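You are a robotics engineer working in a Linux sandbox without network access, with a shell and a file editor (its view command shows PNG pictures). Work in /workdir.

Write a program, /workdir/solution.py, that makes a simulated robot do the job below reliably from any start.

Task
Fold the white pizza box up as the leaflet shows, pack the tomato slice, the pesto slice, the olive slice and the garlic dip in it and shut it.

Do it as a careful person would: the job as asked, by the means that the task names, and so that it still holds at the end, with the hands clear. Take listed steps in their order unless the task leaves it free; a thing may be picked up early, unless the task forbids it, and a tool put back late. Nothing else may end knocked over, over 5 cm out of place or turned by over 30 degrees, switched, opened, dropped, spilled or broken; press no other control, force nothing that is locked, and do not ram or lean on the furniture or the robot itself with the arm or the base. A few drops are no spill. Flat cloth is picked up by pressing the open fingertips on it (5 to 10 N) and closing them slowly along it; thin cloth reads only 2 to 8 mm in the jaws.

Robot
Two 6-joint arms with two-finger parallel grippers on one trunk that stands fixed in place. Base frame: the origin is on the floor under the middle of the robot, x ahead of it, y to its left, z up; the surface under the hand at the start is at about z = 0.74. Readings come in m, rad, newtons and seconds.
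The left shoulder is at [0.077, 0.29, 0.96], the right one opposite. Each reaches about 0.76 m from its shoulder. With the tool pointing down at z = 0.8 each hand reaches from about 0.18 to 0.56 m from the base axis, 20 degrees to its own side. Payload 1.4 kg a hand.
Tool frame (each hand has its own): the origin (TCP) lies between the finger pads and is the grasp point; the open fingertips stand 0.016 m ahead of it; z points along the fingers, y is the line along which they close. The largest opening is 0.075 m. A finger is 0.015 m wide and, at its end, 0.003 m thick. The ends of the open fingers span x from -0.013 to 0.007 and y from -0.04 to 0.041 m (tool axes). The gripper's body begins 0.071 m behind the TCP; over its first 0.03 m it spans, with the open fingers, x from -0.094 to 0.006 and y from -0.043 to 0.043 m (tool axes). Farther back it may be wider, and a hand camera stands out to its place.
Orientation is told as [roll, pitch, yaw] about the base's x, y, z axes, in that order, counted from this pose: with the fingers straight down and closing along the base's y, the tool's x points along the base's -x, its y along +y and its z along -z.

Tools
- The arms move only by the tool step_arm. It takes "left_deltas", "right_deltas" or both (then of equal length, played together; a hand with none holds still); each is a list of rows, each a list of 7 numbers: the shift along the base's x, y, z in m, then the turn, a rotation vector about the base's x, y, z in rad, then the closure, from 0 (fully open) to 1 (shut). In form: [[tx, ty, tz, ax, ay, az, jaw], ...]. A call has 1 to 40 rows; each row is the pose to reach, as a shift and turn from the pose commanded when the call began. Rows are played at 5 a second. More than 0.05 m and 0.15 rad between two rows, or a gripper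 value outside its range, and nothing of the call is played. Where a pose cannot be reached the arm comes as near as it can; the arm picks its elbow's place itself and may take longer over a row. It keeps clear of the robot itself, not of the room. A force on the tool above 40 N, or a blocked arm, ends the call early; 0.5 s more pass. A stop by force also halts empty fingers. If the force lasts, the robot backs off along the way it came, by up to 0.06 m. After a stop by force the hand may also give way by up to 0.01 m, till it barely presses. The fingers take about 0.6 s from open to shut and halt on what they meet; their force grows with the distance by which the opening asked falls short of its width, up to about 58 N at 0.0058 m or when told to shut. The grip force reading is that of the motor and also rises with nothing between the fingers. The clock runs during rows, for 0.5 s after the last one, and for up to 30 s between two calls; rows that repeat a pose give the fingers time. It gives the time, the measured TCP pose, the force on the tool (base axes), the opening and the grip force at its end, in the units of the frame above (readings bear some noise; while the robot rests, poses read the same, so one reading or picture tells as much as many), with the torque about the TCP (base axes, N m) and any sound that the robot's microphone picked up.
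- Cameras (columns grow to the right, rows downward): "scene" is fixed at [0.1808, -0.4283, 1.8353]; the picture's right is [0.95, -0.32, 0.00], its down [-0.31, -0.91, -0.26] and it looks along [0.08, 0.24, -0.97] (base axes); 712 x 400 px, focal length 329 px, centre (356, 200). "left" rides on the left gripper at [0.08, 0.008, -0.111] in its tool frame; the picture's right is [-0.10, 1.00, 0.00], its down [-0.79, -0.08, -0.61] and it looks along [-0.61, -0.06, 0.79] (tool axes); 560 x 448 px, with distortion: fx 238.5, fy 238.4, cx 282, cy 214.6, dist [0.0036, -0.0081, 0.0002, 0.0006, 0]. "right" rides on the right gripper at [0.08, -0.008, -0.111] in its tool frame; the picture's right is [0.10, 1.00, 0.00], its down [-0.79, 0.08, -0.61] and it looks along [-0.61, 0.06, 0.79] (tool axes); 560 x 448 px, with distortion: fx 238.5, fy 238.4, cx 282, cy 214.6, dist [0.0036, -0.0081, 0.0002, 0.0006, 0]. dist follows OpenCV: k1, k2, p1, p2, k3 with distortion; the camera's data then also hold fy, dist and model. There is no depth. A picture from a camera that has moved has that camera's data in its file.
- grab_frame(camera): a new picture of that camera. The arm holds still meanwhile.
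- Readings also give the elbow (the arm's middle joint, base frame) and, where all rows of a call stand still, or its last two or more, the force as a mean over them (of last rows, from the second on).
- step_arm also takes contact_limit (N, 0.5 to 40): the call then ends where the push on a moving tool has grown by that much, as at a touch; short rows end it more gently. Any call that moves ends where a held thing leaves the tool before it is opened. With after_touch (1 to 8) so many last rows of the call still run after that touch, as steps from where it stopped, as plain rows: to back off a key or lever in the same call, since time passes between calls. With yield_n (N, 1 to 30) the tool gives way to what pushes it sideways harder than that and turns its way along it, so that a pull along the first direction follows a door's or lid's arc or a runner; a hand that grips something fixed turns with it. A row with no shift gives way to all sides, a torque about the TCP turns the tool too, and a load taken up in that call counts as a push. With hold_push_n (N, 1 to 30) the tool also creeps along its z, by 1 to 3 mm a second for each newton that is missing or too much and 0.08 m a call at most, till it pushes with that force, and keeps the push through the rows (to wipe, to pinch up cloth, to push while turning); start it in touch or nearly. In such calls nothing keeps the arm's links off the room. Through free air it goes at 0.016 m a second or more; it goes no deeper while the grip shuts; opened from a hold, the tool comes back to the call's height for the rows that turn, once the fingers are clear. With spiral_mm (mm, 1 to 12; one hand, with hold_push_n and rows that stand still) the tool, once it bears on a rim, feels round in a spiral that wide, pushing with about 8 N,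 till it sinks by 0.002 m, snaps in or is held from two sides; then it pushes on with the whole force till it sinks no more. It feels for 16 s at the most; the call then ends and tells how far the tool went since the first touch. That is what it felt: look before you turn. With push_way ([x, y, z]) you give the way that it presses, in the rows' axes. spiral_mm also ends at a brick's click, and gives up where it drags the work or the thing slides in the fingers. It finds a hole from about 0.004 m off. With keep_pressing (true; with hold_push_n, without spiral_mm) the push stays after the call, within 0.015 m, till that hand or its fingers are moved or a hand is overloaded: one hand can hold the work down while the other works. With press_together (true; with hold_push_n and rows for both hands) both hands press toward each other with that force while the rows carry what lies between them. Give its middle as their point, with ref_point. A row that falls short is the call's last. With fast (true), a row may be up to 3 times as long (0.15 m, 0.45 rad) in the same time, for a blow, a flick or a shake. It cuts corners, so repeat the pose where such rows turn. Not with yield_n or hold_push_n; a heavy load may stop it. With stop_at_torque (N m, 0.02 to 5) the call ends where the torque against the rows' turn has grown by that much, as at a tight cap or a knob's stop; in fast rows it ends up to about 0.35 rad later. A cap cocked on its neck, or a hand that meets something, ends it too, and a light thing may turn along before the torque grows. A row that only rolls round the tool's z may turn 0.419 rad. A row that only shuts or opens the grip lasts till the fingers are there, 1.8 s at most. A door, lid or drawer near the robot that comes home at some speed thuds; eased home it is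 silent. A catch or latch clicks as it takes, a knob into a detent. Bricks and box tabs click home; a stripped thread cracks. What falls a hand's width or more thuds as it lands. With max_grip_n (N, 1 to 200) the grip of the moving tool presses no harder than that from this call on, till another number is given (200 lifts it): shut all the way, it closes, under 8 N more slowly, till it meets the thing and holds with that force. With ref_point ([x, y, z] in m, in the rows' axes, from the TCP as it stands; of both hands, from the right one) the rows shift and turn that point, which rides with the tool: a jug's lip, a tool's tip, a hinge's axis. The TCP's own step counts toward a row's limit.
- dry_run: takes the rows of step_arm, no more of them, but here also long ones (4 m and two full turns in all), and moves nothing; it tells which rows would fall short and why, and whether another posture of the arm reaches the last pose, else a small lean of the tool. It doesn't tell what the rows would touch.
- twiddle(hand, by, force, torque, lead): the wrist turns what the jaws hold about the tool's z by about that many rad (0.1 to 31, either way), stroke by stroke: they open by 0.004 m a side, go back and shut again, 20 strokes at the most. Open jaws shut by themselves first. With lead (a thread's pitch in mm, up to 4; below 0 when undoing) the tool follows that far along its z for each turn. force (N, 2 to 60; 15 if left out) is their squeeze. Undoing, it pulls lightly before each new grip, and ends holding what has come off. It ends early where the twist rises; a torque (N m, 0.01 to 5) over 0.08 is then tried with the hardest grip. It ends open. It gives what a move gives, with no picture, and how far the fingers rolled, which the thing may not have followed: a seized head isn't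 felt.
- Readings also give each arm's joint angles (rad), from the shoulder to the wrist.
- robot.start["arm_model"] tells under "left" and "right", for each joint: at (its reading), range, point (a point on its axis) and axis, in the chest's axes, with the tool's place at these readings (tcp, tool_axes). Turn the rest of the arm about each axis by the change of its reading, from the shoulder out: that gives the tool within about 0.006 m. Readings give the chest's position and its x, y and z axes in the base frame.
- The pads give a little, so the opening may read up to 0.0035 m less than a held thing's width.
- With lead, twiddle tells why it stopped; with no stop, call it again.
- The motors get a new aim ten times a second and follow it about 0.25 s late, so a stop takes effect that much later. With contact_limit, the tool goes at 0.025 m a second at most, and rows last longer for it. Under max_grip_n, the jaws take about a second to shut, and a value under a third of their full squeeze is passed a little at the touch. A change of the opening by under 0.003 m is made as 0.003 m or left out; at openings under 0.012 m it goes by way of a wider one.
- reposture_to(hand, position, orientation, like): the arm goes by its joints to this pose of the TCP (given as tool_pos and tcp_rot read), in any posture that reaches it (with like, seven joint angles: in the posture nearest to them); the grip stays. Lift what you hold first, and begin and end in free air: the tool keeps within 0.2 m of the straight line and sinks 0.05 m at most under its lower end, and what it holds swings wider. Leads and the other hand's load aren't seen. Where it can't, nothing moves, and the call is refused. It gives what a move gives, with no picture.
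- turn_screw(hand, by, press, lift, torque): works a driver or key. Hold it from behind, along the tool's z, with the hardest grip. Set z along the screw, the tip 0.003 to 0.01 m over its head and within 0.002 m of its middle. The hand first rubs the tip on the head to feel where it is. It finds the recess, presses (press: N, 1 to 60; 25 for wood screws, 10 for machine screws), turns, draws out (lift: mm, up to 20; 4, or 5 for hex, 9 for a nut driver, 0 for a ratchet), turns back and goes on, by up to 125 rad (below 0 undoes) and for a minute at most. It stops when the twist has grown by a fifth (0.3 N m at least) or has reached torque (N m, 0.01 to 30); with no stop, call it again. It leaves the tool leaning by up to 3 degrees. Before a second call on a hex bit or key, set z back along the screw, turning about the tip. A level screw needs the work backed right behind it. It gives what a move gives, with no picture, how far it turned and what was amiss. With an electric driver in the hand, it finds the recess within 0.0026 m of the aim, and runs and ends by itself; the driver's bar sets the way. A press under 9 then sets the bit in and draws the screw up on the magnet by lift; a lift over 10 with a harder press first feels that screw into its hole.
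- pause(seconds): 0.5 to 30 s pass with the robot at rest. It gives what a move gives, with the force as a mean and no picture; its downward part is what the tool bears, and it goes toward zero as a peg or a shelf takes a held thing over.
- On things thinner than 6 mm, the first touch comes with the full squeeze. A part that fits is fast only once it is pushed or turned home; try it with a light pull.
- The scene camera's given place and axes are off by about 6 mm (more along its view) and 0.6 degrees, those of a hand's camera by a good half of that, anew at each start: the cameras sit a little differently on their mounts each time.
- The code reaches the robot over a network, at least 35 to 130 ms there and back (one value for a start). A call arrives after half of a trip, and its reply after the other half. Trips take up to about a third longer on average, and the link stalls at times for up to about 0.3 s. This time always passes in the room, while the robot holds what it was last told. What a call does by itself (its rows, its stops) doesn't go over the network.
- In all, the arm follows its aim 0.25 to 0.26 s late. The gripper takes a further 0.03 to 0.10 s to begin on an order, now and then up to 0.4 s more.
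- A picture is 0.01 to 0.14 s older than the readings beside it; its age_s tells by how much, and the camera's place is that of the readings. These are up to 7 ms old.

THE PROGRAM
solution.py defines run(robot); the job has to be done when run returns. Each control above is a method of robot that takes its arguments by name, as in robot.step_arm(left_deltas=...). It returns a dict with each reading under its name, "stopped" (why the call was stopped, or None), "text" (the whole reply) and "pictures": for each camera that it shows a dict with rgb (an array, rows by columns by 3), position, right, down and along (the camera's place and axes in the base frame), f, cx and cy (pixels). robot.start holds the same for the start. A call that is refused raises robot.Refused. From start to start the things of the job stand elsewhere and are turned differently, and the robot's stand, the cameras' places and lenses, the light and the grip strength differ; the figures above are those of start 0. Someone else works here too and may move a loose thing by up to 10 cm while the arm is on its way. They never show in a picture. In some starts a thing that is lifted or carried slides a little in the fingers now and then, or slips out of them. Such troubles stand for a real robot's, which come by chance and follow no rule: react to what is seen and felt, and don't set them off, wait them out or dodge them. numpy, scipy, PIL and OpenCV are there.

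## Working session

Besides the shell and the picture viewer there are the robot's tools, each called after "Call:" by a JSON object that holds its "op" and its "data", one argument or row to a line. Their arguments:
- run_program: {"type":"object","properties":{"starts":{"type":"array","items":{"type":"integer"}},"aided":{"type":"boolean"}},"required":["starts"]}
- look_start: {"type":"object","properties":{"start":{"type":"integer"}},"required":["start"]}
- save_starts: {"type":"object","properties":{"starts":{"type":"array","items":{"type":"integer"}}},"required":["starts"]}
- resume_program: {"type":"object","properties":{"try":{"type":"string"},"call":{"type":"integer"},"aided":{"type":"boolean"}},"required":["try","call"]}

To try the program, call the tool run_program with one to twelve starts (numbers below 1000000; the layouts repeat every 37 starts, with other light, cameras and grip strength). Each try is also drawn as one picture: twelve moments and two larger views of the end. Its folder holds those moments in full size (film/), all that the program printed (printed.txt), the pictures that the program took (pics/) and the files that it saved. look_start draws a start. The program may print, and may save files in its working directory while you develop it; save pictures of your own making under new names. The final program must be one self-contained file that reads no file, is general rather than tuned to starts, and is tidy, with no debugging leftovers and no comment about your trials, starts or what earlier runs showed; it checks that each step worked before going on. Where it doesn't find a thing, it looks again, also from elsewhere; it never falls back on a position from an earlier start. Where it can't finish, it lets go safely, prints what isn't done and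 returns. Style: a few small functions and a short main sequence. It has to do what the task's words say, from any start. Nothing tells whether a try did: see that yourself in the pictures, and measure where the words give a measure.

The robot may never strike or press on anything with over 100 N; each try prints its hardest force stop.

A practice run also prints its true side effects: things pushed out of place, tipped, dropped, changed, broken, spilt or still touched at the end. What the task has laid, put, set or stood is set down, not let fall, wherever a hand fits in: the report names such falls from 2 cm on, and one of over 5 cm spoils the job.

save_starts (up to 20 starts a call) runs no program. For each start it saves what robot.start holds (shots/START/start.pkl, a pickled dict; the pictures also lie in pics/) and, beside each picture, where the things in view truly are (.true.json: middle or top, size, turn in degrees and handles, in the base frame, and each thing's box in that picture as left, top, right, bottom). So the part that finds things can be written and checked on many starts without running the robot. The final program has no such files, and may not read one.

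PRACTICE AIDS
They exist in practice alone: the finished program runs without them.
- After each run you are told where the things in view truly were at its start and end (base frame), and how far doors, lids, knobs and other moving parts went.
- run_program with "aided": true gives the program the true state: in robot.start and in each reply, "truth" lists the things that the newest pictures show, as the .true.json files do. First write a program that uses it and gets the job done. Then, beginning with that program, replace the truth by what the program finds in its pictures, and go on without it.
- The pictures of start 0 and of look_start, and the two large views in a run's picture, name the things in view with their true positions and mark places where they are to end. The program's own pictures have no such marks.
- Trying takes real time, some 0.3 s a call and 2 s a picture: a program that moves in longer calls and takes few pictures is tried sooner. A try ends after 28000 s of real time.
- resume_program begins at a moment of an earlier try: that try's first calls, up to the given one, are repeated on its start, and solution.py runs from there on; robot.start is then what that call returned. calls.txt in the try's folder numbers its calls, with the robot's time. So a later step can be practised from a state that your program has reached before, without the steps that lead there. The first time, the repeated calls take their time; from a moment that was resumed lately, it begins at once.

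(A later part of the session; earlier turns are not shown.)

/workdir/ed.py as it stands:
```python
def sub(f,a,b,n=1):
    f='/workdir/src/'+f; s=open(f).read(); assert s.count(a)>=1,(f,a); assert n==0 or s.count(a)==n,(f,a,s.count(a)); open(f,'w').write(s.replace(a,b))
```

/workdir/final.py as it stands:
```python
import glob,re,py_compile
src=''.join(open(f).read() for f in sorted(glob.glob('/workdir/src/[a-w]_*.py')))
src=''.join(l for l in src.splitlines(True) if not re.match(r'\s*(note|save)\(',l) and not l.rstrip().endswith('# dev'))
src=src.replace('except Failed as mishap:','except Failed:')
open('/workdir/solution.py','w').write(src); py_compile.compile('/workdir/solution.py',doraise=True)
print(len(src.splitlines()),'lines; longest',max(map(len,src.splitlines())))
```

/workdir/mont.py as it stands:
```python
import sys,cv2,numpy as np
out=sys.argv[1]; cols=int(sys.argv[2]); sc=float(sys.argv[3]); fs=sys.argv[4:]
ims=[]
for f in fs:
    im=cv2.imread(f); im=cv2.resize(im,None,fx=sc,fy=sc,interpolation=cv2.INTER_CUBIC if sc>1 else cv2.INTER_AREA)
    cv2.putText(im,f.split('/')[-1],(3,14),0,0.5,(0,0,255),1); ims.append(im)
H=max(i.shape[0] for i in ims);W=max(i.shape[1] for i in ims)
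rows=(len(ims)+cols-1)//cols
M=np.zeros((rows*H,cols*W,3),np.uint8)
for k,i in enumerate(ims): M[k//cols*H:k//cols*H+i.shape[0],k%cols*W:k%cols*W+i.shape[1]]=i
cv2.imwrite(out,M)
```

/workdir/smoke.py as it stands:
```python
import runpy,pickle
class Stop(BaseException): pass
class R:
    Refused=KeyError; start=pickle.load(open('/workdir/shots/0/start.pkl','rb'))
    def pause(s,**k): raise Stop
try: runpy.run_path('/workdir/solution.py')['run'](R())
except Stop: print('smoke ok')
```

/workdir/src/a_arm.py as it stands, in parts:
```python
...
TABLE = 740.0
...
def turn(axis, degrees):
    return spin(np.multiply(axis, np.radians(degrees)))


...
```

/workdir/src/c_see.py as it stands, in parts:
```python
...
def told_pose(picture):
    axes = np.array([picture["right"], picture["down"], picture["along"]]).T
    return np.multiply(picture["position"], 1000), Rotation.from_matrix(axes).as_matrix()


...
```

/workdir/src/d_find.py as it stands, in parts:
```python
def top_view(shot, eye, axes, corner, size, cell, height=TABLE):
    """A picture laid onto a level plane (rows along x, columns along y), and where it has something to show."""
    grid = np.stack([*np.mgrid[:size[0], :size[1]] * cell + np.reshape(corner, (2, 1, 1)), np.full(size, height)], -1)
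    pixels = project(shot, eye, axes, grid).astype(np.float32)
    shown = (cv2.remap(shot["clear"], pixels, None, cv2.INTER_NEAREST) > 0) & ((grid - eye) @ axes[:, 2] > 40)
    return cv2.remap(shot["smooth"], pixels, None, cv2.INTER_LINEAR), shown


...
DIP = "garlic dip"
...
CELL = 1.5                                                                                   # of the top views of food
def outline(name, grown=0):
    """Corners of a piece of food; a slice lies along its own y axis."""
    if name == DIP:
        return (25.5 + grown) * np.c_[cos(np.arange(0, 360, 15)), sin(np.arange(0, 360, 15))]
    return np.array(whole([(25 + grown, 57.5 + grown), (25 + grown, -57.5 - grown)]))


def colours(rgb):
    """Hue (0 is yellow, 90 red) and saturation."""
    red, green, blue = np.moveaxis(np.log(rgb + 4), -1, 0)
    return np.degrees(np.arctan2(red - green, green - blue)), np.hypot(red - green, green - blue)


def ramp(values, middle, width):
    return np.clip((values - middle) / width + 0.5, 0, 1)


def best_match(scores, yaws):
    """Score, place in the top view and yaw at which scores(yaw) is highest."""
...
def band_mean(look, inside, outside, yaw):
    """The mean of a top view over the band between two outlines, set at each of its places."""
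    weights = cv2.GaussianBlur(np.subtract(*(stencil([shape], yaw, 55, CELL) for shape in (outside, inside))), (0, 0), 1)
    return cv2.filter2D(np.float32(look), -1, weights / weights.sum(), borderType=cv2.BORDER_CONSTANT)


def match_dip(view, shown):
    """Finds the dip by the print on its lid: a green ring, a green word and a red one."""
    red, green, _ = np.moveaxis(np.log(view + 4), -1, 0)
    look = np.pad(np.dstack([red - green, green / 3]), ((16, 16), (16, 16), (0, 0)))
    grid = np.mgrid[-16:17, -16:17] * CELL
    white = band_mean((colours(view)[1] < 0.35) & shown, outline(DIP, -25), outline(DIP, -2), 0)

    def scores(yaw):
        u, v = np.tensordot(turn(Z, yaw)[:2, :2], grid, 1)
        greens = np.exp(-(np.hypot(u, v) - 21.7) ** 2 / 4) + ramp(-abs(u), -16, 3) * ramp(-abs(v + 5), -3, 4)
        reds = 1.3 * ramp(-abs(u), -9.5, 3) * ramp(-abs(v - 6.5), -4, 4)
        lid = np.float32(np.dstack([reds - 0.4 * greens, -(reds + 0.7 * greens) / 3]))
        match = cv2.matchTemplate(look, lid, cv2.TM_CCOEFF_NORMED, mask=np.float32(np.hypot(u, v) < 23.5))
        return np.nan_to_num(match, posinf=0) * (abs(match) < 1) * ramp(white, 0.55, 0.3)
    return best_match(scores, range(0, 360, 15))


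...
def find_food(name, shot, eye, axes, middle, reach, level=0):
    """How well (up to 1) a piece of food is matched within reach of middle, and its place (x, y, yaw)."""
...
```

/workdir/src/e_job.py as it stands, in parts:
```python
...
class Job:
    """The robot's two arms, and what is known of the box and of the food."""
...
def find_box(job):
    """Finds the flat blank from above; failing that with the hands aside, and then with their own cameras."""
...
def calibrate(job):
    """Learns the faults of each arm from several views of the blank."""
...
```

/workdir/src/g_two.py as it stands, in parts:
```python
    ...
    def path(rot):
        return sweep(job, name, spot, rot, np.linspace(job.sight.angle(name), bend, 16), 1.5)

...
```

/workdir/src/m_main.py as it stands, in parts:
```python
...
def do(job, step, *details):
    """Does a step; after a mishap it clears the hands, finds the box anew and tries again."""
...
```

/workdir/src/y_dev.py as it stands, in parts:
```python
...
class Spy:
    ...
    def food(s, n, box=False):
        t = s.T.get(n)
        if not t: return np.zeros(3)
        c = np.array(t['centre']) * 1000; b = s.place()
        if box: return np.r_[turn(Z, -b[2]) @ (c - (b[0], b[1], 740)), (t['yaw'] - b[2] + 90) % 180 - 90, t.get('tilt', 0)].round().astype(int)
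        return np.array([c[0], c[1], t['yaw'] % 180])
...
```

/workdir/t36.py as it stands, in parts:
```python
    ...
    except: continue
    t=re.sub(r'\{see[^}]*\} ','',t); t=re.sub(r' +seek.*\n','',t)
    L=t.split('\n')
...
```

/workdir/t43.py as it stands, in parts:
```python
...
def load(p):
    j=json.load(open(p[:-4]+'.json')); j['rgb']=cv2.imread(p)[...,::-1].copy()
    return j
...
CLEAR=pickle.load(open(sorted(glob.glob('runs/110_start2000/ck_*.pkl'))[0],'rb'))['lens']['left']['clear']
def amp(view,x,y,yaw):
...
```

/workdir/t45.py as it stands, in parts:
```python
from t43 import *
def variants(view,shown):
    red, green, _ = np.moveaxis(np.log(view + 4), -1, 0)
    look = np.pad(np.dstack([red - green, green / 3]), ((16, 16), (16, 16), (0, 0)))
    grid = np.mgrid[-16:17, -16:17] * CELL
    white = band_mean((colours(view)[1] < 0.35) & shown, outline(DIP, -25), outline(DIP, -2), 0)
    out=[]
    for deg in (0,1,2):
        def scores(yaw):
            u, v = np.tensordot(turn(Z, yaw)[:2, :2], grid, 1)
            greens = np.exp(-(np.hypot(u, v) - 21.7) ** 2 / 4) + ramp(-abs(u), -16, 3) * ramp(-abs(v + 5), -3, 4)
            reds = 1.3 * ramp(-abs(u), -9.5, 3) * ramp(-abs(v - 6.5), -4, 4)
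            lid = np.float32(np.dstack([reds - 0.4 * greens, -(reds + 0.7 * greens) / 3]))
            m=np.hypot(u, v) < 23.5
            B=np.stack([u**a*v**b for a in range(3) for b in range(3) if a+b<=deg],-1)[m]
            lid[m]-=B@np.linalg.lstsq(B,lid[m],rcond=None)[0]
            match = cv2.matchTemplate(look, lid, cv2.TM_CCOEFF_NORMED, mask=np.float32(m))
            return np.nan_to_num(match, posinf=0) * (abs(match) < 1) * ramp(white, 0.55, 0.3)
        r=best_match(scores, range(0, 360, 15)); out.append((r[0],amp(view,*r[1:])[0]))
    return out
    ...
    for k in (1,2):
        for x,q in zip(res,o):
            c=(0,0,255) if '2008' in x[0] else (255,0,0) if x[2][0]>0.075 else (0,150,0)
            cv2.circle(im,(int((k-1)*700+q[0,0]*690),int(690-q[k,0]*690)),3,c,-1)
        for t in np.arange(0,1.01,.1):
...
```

View /workdir/v/m.png

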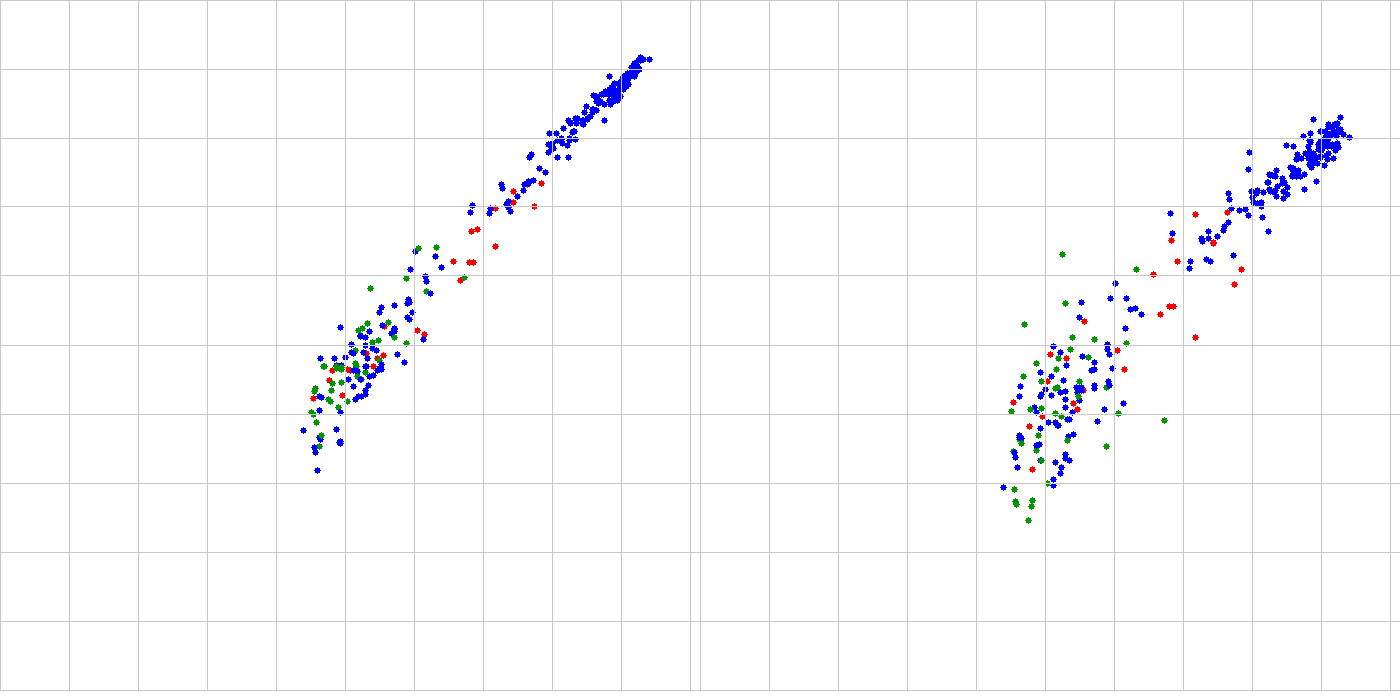

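```bash
cd /workdir; python3 - <<'EOF'
s=open('t45.py').read()
a=s.index('def variants'); b=s.index('def two')
s=s[:a]+'''def variants(view,shown):
    red, green, blue = np.moveaxis(np.log(view + 4), -1, 0)
    grid = np.mgrid[-16:17, -16:17] * CELL
    white = band_mean((colours(view)[1] < 0.35) & shown, outline(DIP, -25), outline(DIP, -2), 0)
    out=[]
    for w in (0,0.6,1.2):
        look = np.pad(np.dstack([red - green, green / 3, w*(green-blue)]), ((16, 16), (16, 16), (0, 0)))
        def scores(yaw):
            u, v = np.tensordot(turn(Z, yaw)[:2, :2], grid, 1)
            greens = np.exp(-(np.hypot(u, v) - 21.7) ** 2 / 4) + ramp(-abs(u), -16, 3) * ramp(-abs(v + 5), -3, 4)
            reds = 1.3 * ramp(-abs(u), -9.5, 3) * ramp(-abs(v - 6.5), -4, 4)
            lid = np.float32(np.dstack([reds - 0.4 * greens, -(reds + 0.7 * greens) / 3, w*0.2*greens]))
            m=np.hypot(u, v) < 23.5
            match = cv2.matchTemplate(look, lid, cv2.TM_CCOEFF_NORMED, mask=np.float32(m))
            return np.nan_to_num(match, posinf=0) * (abs(match) < 1) * ramp(white, 0.55, 0.3)
        r=best_match(scores, range(0, 360, 15)); out.append((r[0],amp(view,*r[1:])[0]))
    return out
'''+s[b:]
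s+='''    for x,q in zip(res,o):
        if q[0,0]>0.55 and (x[2][0]<0.08 or '2008' in x[0] or q[2,0]<0.6): print(x[0][9:],q[:,0].round(2),q[:,1].round(3),x[3].round())
'''
open('t45.py','w').write(s)
EOF
time python3 t45.py
```

```text
start2008/pics/000_left.png [0.69 0.51 0.34] [0.038 0.034 0.034] [355. 363.]
start2008/pics/002_left.png [0.67 0.5  0.35] [0.04  0.035 0.035] [354. 364.]
start2008/pics/023_left.png [0.68 0.49 0.33] [0.053 0.049 0.048] [ 297. -258.]
start2008/pics/025_left.png [0.56 0.5  0.4 ] [0.02 0.02 0.02] [ 741. -329.]
start2008/pics/028_left.png [0.78 0.39 0.19] [0.02  0.02  0.019] [ 291. -416.]
start2008/pics/031_left.png [0.68 0.63 0.51] [0.005 0.005 0.005] [ 432. -476.]
start2008/pics/037_left.png [0.76 0.73 0.67] [0.055 0.055 0.055] [255. -87.]
start2008/pics/047_left.png [0.56 0.51 0.41] [0.173 0.173 0.173] [406. 448.]
start2008/pics/050_left.png [0.74 0.4  0.2 ] [0.022 0.02  0.02 ] [291. 282.]
start2008/pics/081_left.png [0.6  0.43 0.27] [0.044 0.042 0.042] [ 306. -195.]
start2008/pics/084_left.png [0.61 0.38 0.34] [0.017 0.017 0.05 ] [ 257. -189.]
start2008/pics/332_left.png [0.72 0.51 0.33] [0.01 0.01 0.01] [ 224. -122.]
start2008/pics/570_left.png [0.66 0.43 0.22] [0.072 0.072 0.07 ] [219. 369.]
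start2008/pics/575_left.png [0.74 0.15 0.07] [0.009 0.009 0.001] [280. 372.]
start2008/pics/577_left.png [0.69 0.42 0.25] [0.062 0.062 0.069] [257. 449.]
start2008/pics/581_left.png [0.72 0.3  0.17] [0.026 0.026 0.031] [218. 689.]
start2008/pics/585_left.png [0.77 0.34 0.22] [0.039 0.039 0.023] [ 211. 1008.]
start21/pics/055_left.png [0.57 0.56 0.54] [0.242 0.242 0.242] [264.  89.]
start21/pics/668_left.png [0.55 0.55 0.53] [0.114 0.114 0.114] [461. 295.]
start23/pics/050_left.png [0.59 0.58 0.54] [0.273 0.273 0.273] [289. 105.]
start23/pics/055_left.png [0.6  0.58 0.55] [0.132 0.133 0.132] [680. 175.]
start25/pics/070_left.png [0.62 0.61 0.6 ] [0.063 0.063 0.063] [620.  38.]
start25/pics/755_left.png [0.67 0.66 0.64] [0.041 0.041 0.041] [ 406. -227.]
start25/pics/780_left.png [0.55 0.51 0.43] [0.419 0.419 0.419] [ 464. -124.]
start26/pics/046_left.png [0.57 0.55 0.51] [0.235 0.235 0.235] [324. 139.]
start26/pics/051_left.png [0.6  0.58 0.55] [0.292 0.292 0.292] [312. 133.]
start27/pics/052_left.png [0.6 0.6 0.6] [0.212 0.212 0.212] [483. 174.]
start27/pics/660_left.png [0.59 0.46 0.28] [0.031 0.029 0.028] [ 113. -122.]
start28/pics/641_left.png [0.64 0.62 0.58] [0.098 0.098 0.094] [484. 253.]
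start29/pics/544_left.png [0.59 0.58 0.56] [0.094 0.094 0.094] [479. 251.]
start31/pics/543_left.png [0.62 0.62 0.59] [0.112 0.112 0.112] [480. 242.]
start1004/pics/484_left.png [0.57 0.45 0.27] [0.137 0.137 0.128] [ 456. -382.]
start1004/pics/576_left.png [0.59 0.55 0.47] [0.404 0.404 0.404] [467. -80.]
start1008/pics/825_left.png [0.59 0.46 0.28] [0.147 0.151 0.142] [ 468. -373.]
start1016/pics/052_left.png [0.57 0.55 0.5 ] [0.231 0.231 0.231] [242.   8.]
start1020/pics/565_left.png [0.58 0.56 0.52] [0.127 0.127 0.127] [ 413. -375.]
start32/pics/050_left.png [0.59 0.53 0.45] [0.004 0.004 0.004] [885. -59.]
start32/pics/054_left.png [0.63 0.62 0.58] [0.052 0.052 0.052] [637.  -0.]
start33/pics/571_left.png [0.59 0.45 0.26] [0.127 0.131 0.121] [ 487. -369.]
start2001/pics/589_left.png [0.61 0.58 0.5 ] [0.432 0.432 0.432] [469. -81.]
start2004/pics/600_left.png [0.55 0.54 0.5 ] [0.084 0.084 0.084] [308. 267.]
start2005/pics/057_left.png [0.57 0.4  0.25] [0.023 0.023 0.02 ] [167.   7.]
start2005/pics/657_left.png [0.61 0.54 0.41] [0.037 0.037 0.038] [ 149. -139.]
start2006/pics/543_left.png [0.55 0.55 0.53] [0.109 0.109 0.109] [426. 246.]
start2006/pics/518_left.png [0.57 0.46 0.29] [0.152 0.146 0.146] [ 475. -387.]
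start2006/pics/599_left.png [0.55 0.52 0.43] [0.386 0.386 0.386] [ 467. -101.]
start2009/pics/047_left.png [0.59 0.57 0.52] [0.231 0.231 0.231] [369. 342.]
start2009/pics/079_left.png [0.62 0.59 0.53] [0.091 0.091 0.091] [594.  77.]
start2009/pics/667_left.png [0.55 0.52 0.44] [0.385 0.385 0.385] [ 487. -121.]
start2013/pics/341_left.png [0.56 0.49 0.39] [0.023 0.023 0.023] [ -24. -314.]
start2013/pics/065_left.png [0.62 0.61 0.59] [0.166 0.166 0.166] [335.  30.]
real	1m16.682s
user	2m30.190s
sys	0m0.723s
```

View /workdir/v/m.png

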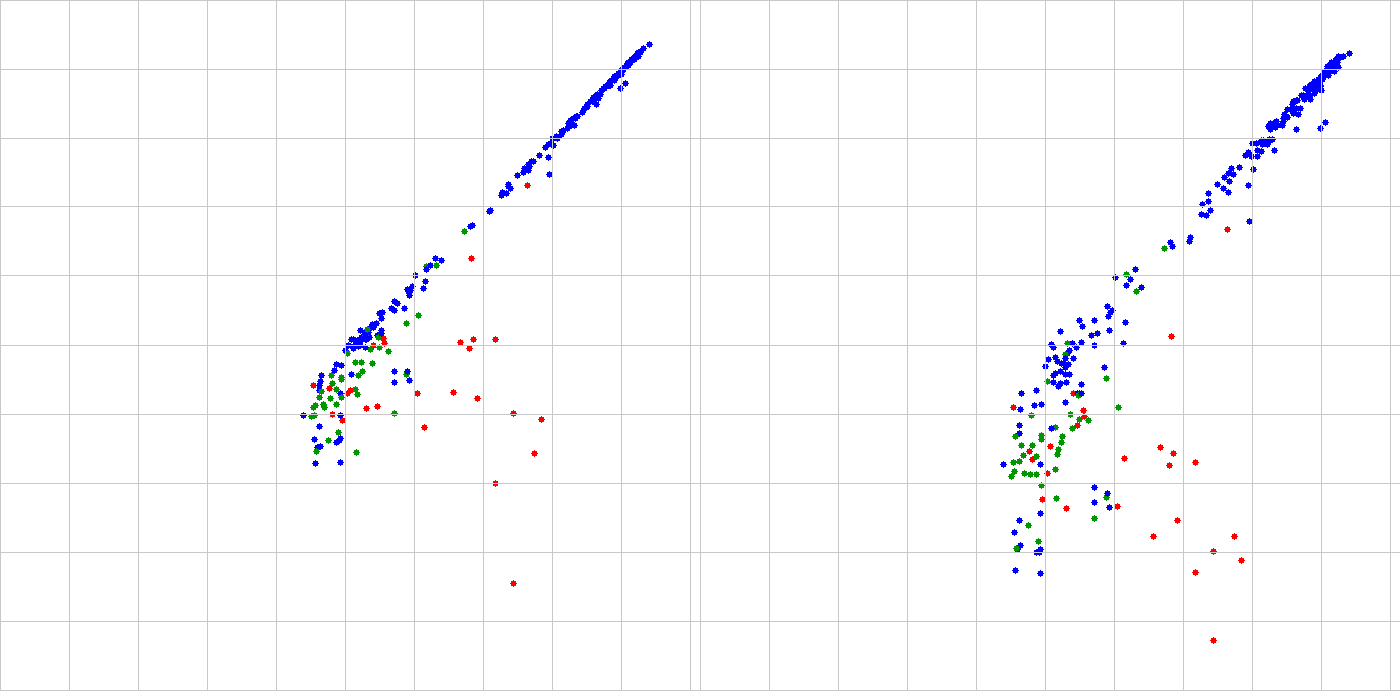

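```bash
cd /workdir; python3 - <<'EOF'
import pickle,numpy as np,cv2,os
res,o=pickle.load(open('v/dip2.pkl','rb'))
r=sorted([(q[2][0],x) for x,q in zip(res,o) if 0.495<q[2][0]<0.76],key=lambda t:-t[0]); print(len(r))
ims=[]
for s,(p,_,a,pl,v,d) in r[:64]:
    v=v.copy(); cv2.putText(v,'%.2f a%.2f'%(s,a[0]),(1,11),0,0.42,(255,0,0),1); cv2.putText(v,p.split('/')[1][9:]+':'+os.path.basename(p)[:3],(1,97),0,0.38,(255,0,0),1); ims.append(v)
ims+= [ims[0]*0]*(64-len(ims))
cv2.imwrite('v/m.png',np.vstack([np.hstack(ims[i:i+16]) for i in range(0,64,16)]))
EOF
```

```text
52
```

View /workdir/v/m.png

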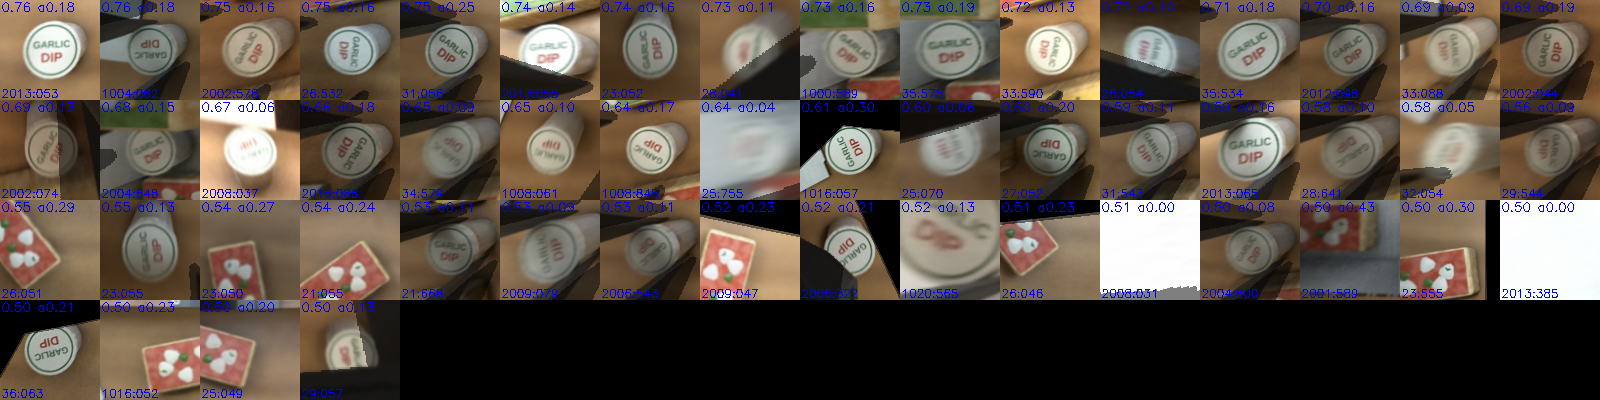

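```bash
cd /workdir; python3 - <<'EOF'
from ed import sub
sub('d_find.py','''    red, green, _ = np.moveaxis(np.log(view + 4), -1, 0)
    look = np.pad(np.dstack([red - green, green / 3]), ((16, 16), (16, 16), (0, 0)))''','''    red, green, blue = np.moveaxis(np.log(view + 4), -1, 0)
    look = np.pad(np.dstack([red - green, green / 3, 1.2 * (green - blue)]), ((16, 16), (16, 16), (0, 0)))''')
sub('d_find.py','''-(reds + 0.7 * greens) / 3]))''','''-(reds + 0.7 * greens) / 3, 0.24 * greens]))''')
EOF
cat x0.py; cat mk.sh; ./mk.sh x0.py; python3 smoke.py
```

```text
#!/bin/bash
cat /workdir/src/[a-w]_*.py /workdir/src/y_dev.py /workdir/$1 > /workdir/solution.py && python3 -m py_compile /workdir/solution.py
smoke ok
```

```bash
cd /workdir; cat > x25.py <<'EOF'

def run(robot):
    job = Job(Spy(robot))
    try:
        find_box(job); calibrate(job); do(job, clear_table)
    except Failed as t: print('FAILED', t)
    print({k: (v.round(), job.robot.food(k).round()) for k, v in job.foods.items()})
    print('=' * 2600)
EOF
./mk.sh x25.py
```

```text
(no output)
```

Call:
{"op": "run_program", "data": {
  "starts": [2008],
  "aided": true
}}

```text
start 2008: the program ran to its end; ended at 386 s after 133 calls; force stops 0; side effects: none; picture: runs/111_start2008/film.png
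truly, at the start (base frame, m): white pizza box middle [0.449, -0.251, 0.741], turned 169.0 degrees; tomato slice middle [0.435, 0.062, 0.749], turned 157.0 degrees; white pizza box inside top [0.448, -0.252, 0.743], turned 169.0 degrees; pesto slice middle [0.339, 0.167, 0.749], turned 177.0 degrees; olive slice middle [0.532, 0.21, 0.749], turned 94.0 degrees; garlic dip middle [0.247, -0.073, 0.751], turned -59.0 degrees; white pizza box right side middle [0.333, -0.228, 0.741], turned to 0.0 degrees (shut 90.0, open 0.0); white pizza box right front ear middle [0.357, -0.108, 0.741], turned to -0.0 degrees (shut 90.0, open 0.0); white pizza box front wall middle [0.473, -0.13, 0.741], turned to -0.0 degrees (shut 90.0, open 0.0); white pizza box right back ear middle [0.309, -0.348, 0.741], turned to 0.0 degrees (shut 90.0, open 0.0); white pizza box back wall middle [0.425, -0.372, 0.741], turned to -0.0 degrees (shut 90.0, open 0.0); white pizza box wall top middle [0.478, -0.1, 0.741], turned to -0.0 degrees (shut 90.0, open 0.0); white pizza box inner wall middle [0.484, -0.072, 0.741], turned to -0.0 degrees (shut 90.0, open 0.0); white pizza box left side middle [0.565, -0.273, 0.741], turned to 0.0 degrees (shut 90.0, open 0.0); white pizza box left front ear middle [0.588, -0.153, 0.741], turned to -0.0 degrees (shut 90.0, open 0.0); white pizza box left back ear middle [0.541, -0.394, 0.741], turned to 0.0 degrees (shut 90.0, open 0.0)
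truly, at the end (base frame, m): white pizza box middle [0.449, -0.251, 0.741], turned 169.0 degrees; tomato slice middle [0.412, 0.248, 0.749], turned -169.0 degrees; white pizza box inside top [0.448, -0.252, 0.743], turned 169.0 degrees; pesto slice middle [0.336, 0.249, 0.749], turned -168.0 degrees; olive slice middle [0.49, 0.238, 0.749], turned 11.0 degrees; garlic dip middle [0.567, 0.245, 0.751], turned 14.0 degrees; white pizza box front wall middle [0.473, -0.13, 0.741], turned to -0.0 degrees (shut 90.0, open 0.0); white pizza box right side middle [0.333, -0.228, 0.741], turned to 0.0 degrees (shut 90.0, open 0.0); white pizza box left side middle [0.565, -0.273, 0.741], turned to 0.0 degrees (shut 90.0, open 0.0); white pizza box wall top middle [0.478, -0.1, 0.741], turned to -0.0 degrees (shut 90.0, open 0.0); white pizza box back wall middle [0.425, -0.372, 0.741], turned to -0.0 degrees (shut 90.0, open 0.0); white pizza box right front ear middle [0.357, -0.108, 0.741], turned to -0.0 degrees (shut 90.0, open 0.0); white pizza box inner wall middle [0.484, -0.072, 0.741], turned to -0.0 degrees (shut 90.0, open 0.0); white pizza box left front ear middle [0.588, -0.153, 0.741], turned to -0.0 degrees (shut 90.0, open 0.0); white pizza box right back ear middle [0.309, -0.348, 0.741], turned to 0.0 degrees (shut 90.0, open 0.0); white pizza box left back ear middle [0.541, -0.394, 0.741], turned to 0.0 degrees (shut 90.0, open 0.0)
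truly, parts that move: white pizza box right side turns from 90 (shut) to 0 (open) degrees: 0 at the start, 0 to 0 on the way, 0 at the end; white pizza box right front ear turns from 90 (shut) to 0 (open) degrees: -0 at the start, -0 to -0 on the way, -0 at the end; white pizza box front wall turns from 90 (shut) to 0 (open) degrees: -0 at the start, -0 to -0 on the way, -0 at the end; white pizza box right back ear turns from 90 (shut) to 0 (open) degrees: 0 at the start, 0 to 0 on the way, 0 at the end; white pizza box back wall turns from 90 (shut) to 0 (open) degrees: -0 at the start, -0 to -0 on the way, -0 at the end; white pizza box wall top turns from 90 (shut) to 0 (open) degrees: -0 at the start, -0 to -0 on the way, -0 at the end; white pizza box inner wall turns from 90 (shut) to 0 (open) degrees: -0 at the start, -0 to -0 on the way, -0 at the end; white pizza box left side turns from 90 (shut) to 0 (open) degrees: 0 at the start, 0 to 0 on the way, 0 at the end
================================================================================================================================================================================================================================================================================================================================================================================================================================================================================================================================================================================================================================================================================================================================================================================================================================================================================================================================================================================================================================================================================================================================================================================================================================================================================================================================================================================================================================================================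===================================================================================================================================================================================================================================================================================================================================================================================================================================================================================================================================================================================================================================================================================================================================================================================================================================================================================================================================================================================================================================================================================================================================
```

```bash
cd /workdir; sed -E 's/\{see[^}]*\} //g' runs/111_start2008/printed.txt | cut -c1-330 | grep -v '^====' | head -30; ls runs/111_start2008/pics/*left.png | tail -12 | xargs python3 mont.py v/m2.png 4 0.6
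```

```text
MISHAP the garlic dip is not to be seen | g75/0 F0,0,1 box449,-251,-11 
pes 0.26 moved [ 0.6 -1.8] err [-11.8   2.3] pes 0.29 moved [-1.3 -0.4] err [-13.1   1.9] (15, 0, 0) gap 41.7/5.3
down 41.4/4.8 tom 0.23 moved [-1.5 -4.7] err [-10.1   3.4] tom 0.23 moved [-0.2  0.2] err [-10.3   3.6] (15, 0, 0) gap 43.7/3.2
down 43.7/3.4 oli 0.22 moved [-0.8  2.1] err [-14.9   8.6] oli 0.17 moved [-0.3  2.3] err [-15.2  10.9] (15, 0, 0) gap 42.8/3.8
down 42.8/2.8 gar 0.06 moved [2.9 0.3] err [-7.1  0.5] gar -0.00 moved [-0.4  0.8] err [-7.6  1.3] (42, -15, 0) gap 47.6/5.1
down 47.6/4.9 == clear_table call 133 t 386
{'tomato slice': (array([400., 252.,  12.]), array([412., 248.,  11.])), 'pesto slice': (array([322., 252.,  12.]), array([336., 249.,  12.])), 'olive slice': (array([478., 252.,  12.]), array([490., 238.,  11.])), 'garlic dip': (array([556., 252.,  12.]), array([567., 245.,  14.]))}
```

View /workdir/v/m2.png

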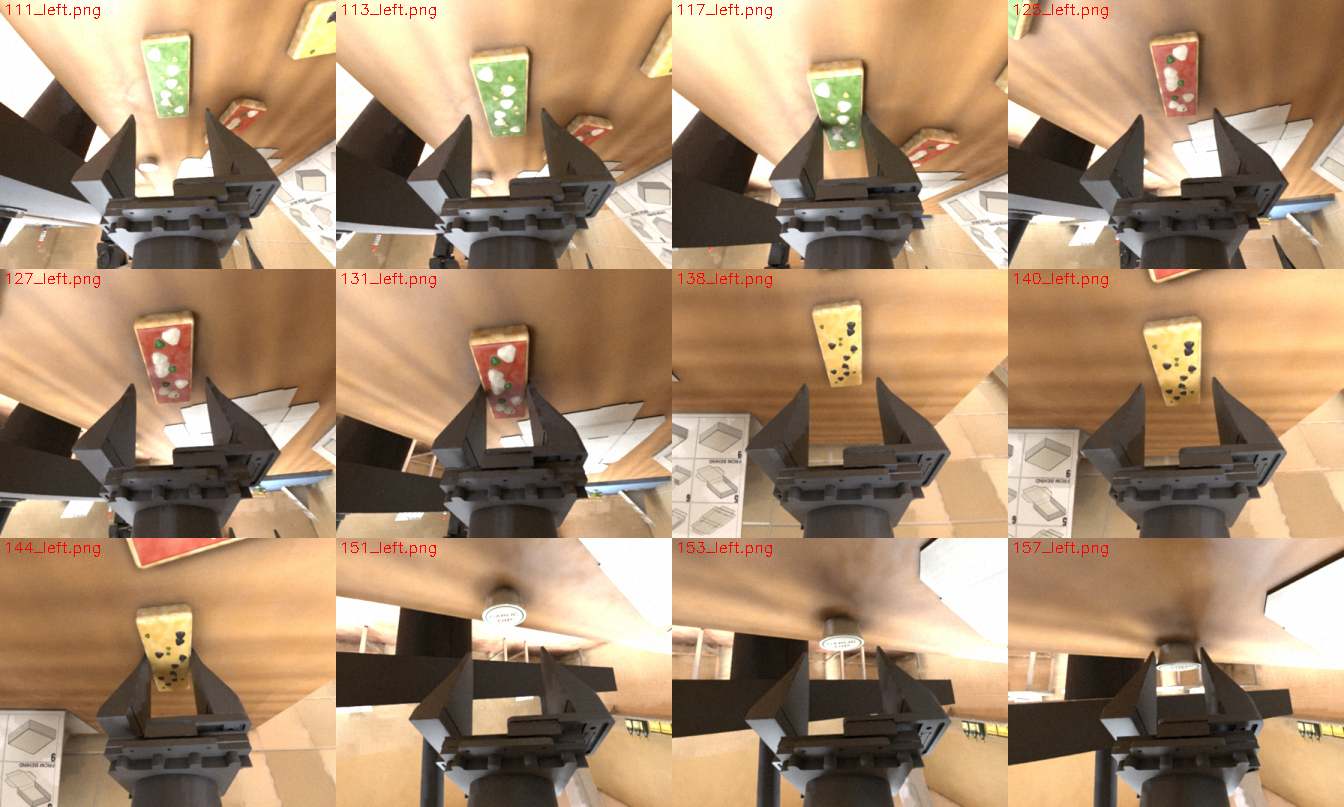

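```bash
cd /workdir; cat > t46.py <<'EOF'
from t43 import *
ims=[]
for p in sorted(glob.glob('runs/111_start2008/pics/*left.png'))[8:-12]:
    j=load(p); eye,axes=told_pose(j)
    shot=dict(j,clear=CLEAR,smooth=cv2.GaussianBlur(j['rgb'].astype(np.float32),(0,0),0.7))
    s,pl=find_food(DIP,shot,eye,axes,(250,-80),20)
    v,sh=top_view(shot,eye,axes,np.array((250,-80))-60,(120,120),1.0,TABLE+22); v=np.uint8(v[...,::-1]*(0.5+0.5*sh[...,None])).copy()
    if sh.mean()>0.3:
        print(os.path.basename(p),'%.2f'%s,pl.round(),eye.round(),axes[:,2].round(2))
        cv2.putText(v,'%s %.2f'%(os.path.basename(p)[:3],s),(1,11),0,0.42,(255,0,0),1); ims.append(v)
ims+=[ims[0]*0]*(-len(ims)%8)
cv2.imwrite('v/m.png',cv2.resize(np.vstack([np.hstack(ims[i:i+8]) for i in range(0,len(ims),8)]),None,fx=1.4,fy=1.4))
EOF
python3 t46.py
```

```text
050_left.png 0.29 [235. -90. 240.] [ 270.  137. 1048.] [ 0.42 -0.1  -0.9 ]
058_left.png 0.51 [ 239. -104.  240.] [ 402.  -43. 1034.] [-0.61 -0.33 -0.72]
072_left.png 0.32 [ 285. -120.   75.] [ 304.  170. 1048.] [ 0.44 -0.02 -0.9 ]
081_left.png 0.44 [244. -92. 255.] [ 231. -113. 1038.] [ 0.61  0.28 -0.75]
092_left.png 0.32 [ 295. -135.   45.] [ 443.   59. 1053.] [-0.26 -0.34 -0.9 ]
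094_left.png 0.25 [ 287. -139.   45.] [ 312.  174. 1049.] [ 0.44 -0.01 -0.9 ]
109_left.png 0.77 [235. -91. 240.] [ 270.  138. 1048.] [ 0.43 -0.1  -0.9 ]
```

View /workdir/v/m.png

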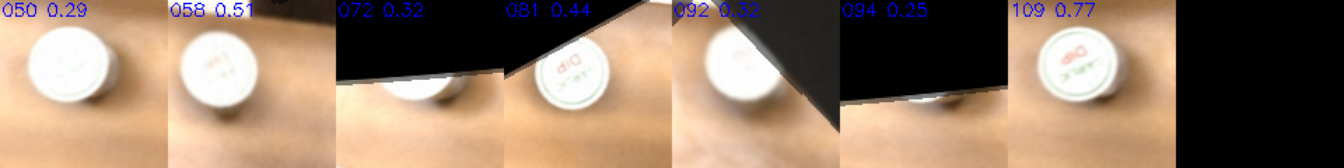

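```bash
cd /workdir; python3 - <<'EOF'
import glob,cv2,numpy as np,os
def st(p):
    im=cv2.imread(p); return (im.min(2)>248).mean(), im.mean()
print([(os.path.basename(p)[:3],'%.2f %.0f'%st(p)) for p in sorted(glob.glob('runs/111_start2008/pics/*left.png'))])
for r in sorted(glob.glob('runs/110_*')+glob.glob('runs/107_*')):
    a=np.array([st(p) for p in sorted(glob.glob(r+'/pics/*left.png'))[::2]])
    print(r[5:],np.percentile(a[:,0],(50,80,95,100)).round(3),np.percentile(a[:,1],(5,50,95)).round())
EOF
```

```text
[('000', '0.07 169'), ('002', '0.06 169'), ('023', '0.12 158'), ('025', '0.16 170'), ('028', '0.03 137'), ('031', '0.13 170'), ('034', '0.04 156'), ('037', '0.09 147'), ('041', '0.01 161'), ('044', '0.07 166'), ('047', '0.00 137'), ('050', '0.08 171'), ('053', '0.15 169'), ('055', '0.00 137'), ('058', '0.20 170'), ('061', '0.02 157'), ('064', '0.00 143'), ('067', '0.02 158'), ('070', '0.02 148'), ('072', '0.07 170'), ('075', '0.10 174'), ('077', '0.03 160'), ('081', '0.14 172'), ('083', '0.00 153'), ('092', '0.10 148'), ('094', '0.07 164'), ('098', '0.03 155'), ('101', '0.02 151'), ('104', '0.12 165'), ('106', '0.01 146'), ('109', '0.10 167'), ('111', '0.07 158'), ('113', '0.02 144'), ('117', '0.02 149'), ('125', '0.03 132'), ('127', '0.02 128'), ('131', '0.01 121'), ('138', '0.00 140'), ('140', '0.00 142'), ('144', '0.00 136'), ('151', '0.09 146'), ('153', '0.07 136'), ('157', '0.07 135')]
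107_start1000 [0. 0. 0. 0.] [101. 117. 130.]
107_start1004 [0.    0.    0.    0.008] [ 79.  95. 111.]
107_start1008 [0. 0. 0. 0.] [ 93. 103. 115.]
107_start1012 [0.    0.    0.    0.026] [102. 117. 134.]
107_start1016 [0.    0.    0.    0.001] [ 83.  96. 112.]
107_start1020 [0.    0.005 0.057 0.068] [121. 132. 152.]
107_start1024 [0.    0.007 0.027 0.034] [100. 118. 138.]
107_start32 [0. 0. 0. 0.] [ 95. 108. 124.]
107_start33 [0.    0.002 0.005 0.031] [121. 134. 146.]
107_start34 [0. 0. 0. 0.] [ 88.  99. 121.]
107_start35 [0.    0.    0.    0.001] [ 90. 103. 120.]
107_start36 [0.    0.    0.    0.001] [ 91. 103. 117.]
110_start2000 [0. 0. 0. 0.] [ 81.  96. 109.]
110_start2001 [0. 0. 0. 0.] [ 75.  84. 105.]
110_start2002 [0. 0. 0. 0.] [ 83.  94. 107.]
110_start2004 [0. 0. 0. 0.] [65. 84. 98.]
110_start2005 [0.    0.    0.001 0.002] [ 96. 114. 126.]
110_start2006 [0. 0. 0. 0.] [ 80.  88. 105.]
110_start2008 [0.045 0.121 0.178 0.182] [134. 154. 170.]
110_start2009 [0.    0.    0.002 0.004] [ 98. 113. 140.]
110_start2012 [0. 0. 0. 0.] [ 84.  98. 111.]
110_start2013 [0.003 0.009 0.107 0.17 ] [109. 129. 154.]
110_start2016 [0. 0. 0. 0.] [80. 87. 99.]
110_start2017 [0. 0. 0. 0.] [ 87.  98. 109.]
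```

```bash
cd /workdir; python3 final.py && python3 smoke.py && cp solution.py final_v3.py; wc -l solution.py; grep -n "note(\|save(\|truth\|pickle\|open(" solution.py | head
```

```text
1642 lines; longest 142
smoke ok
1642 solution.py
```

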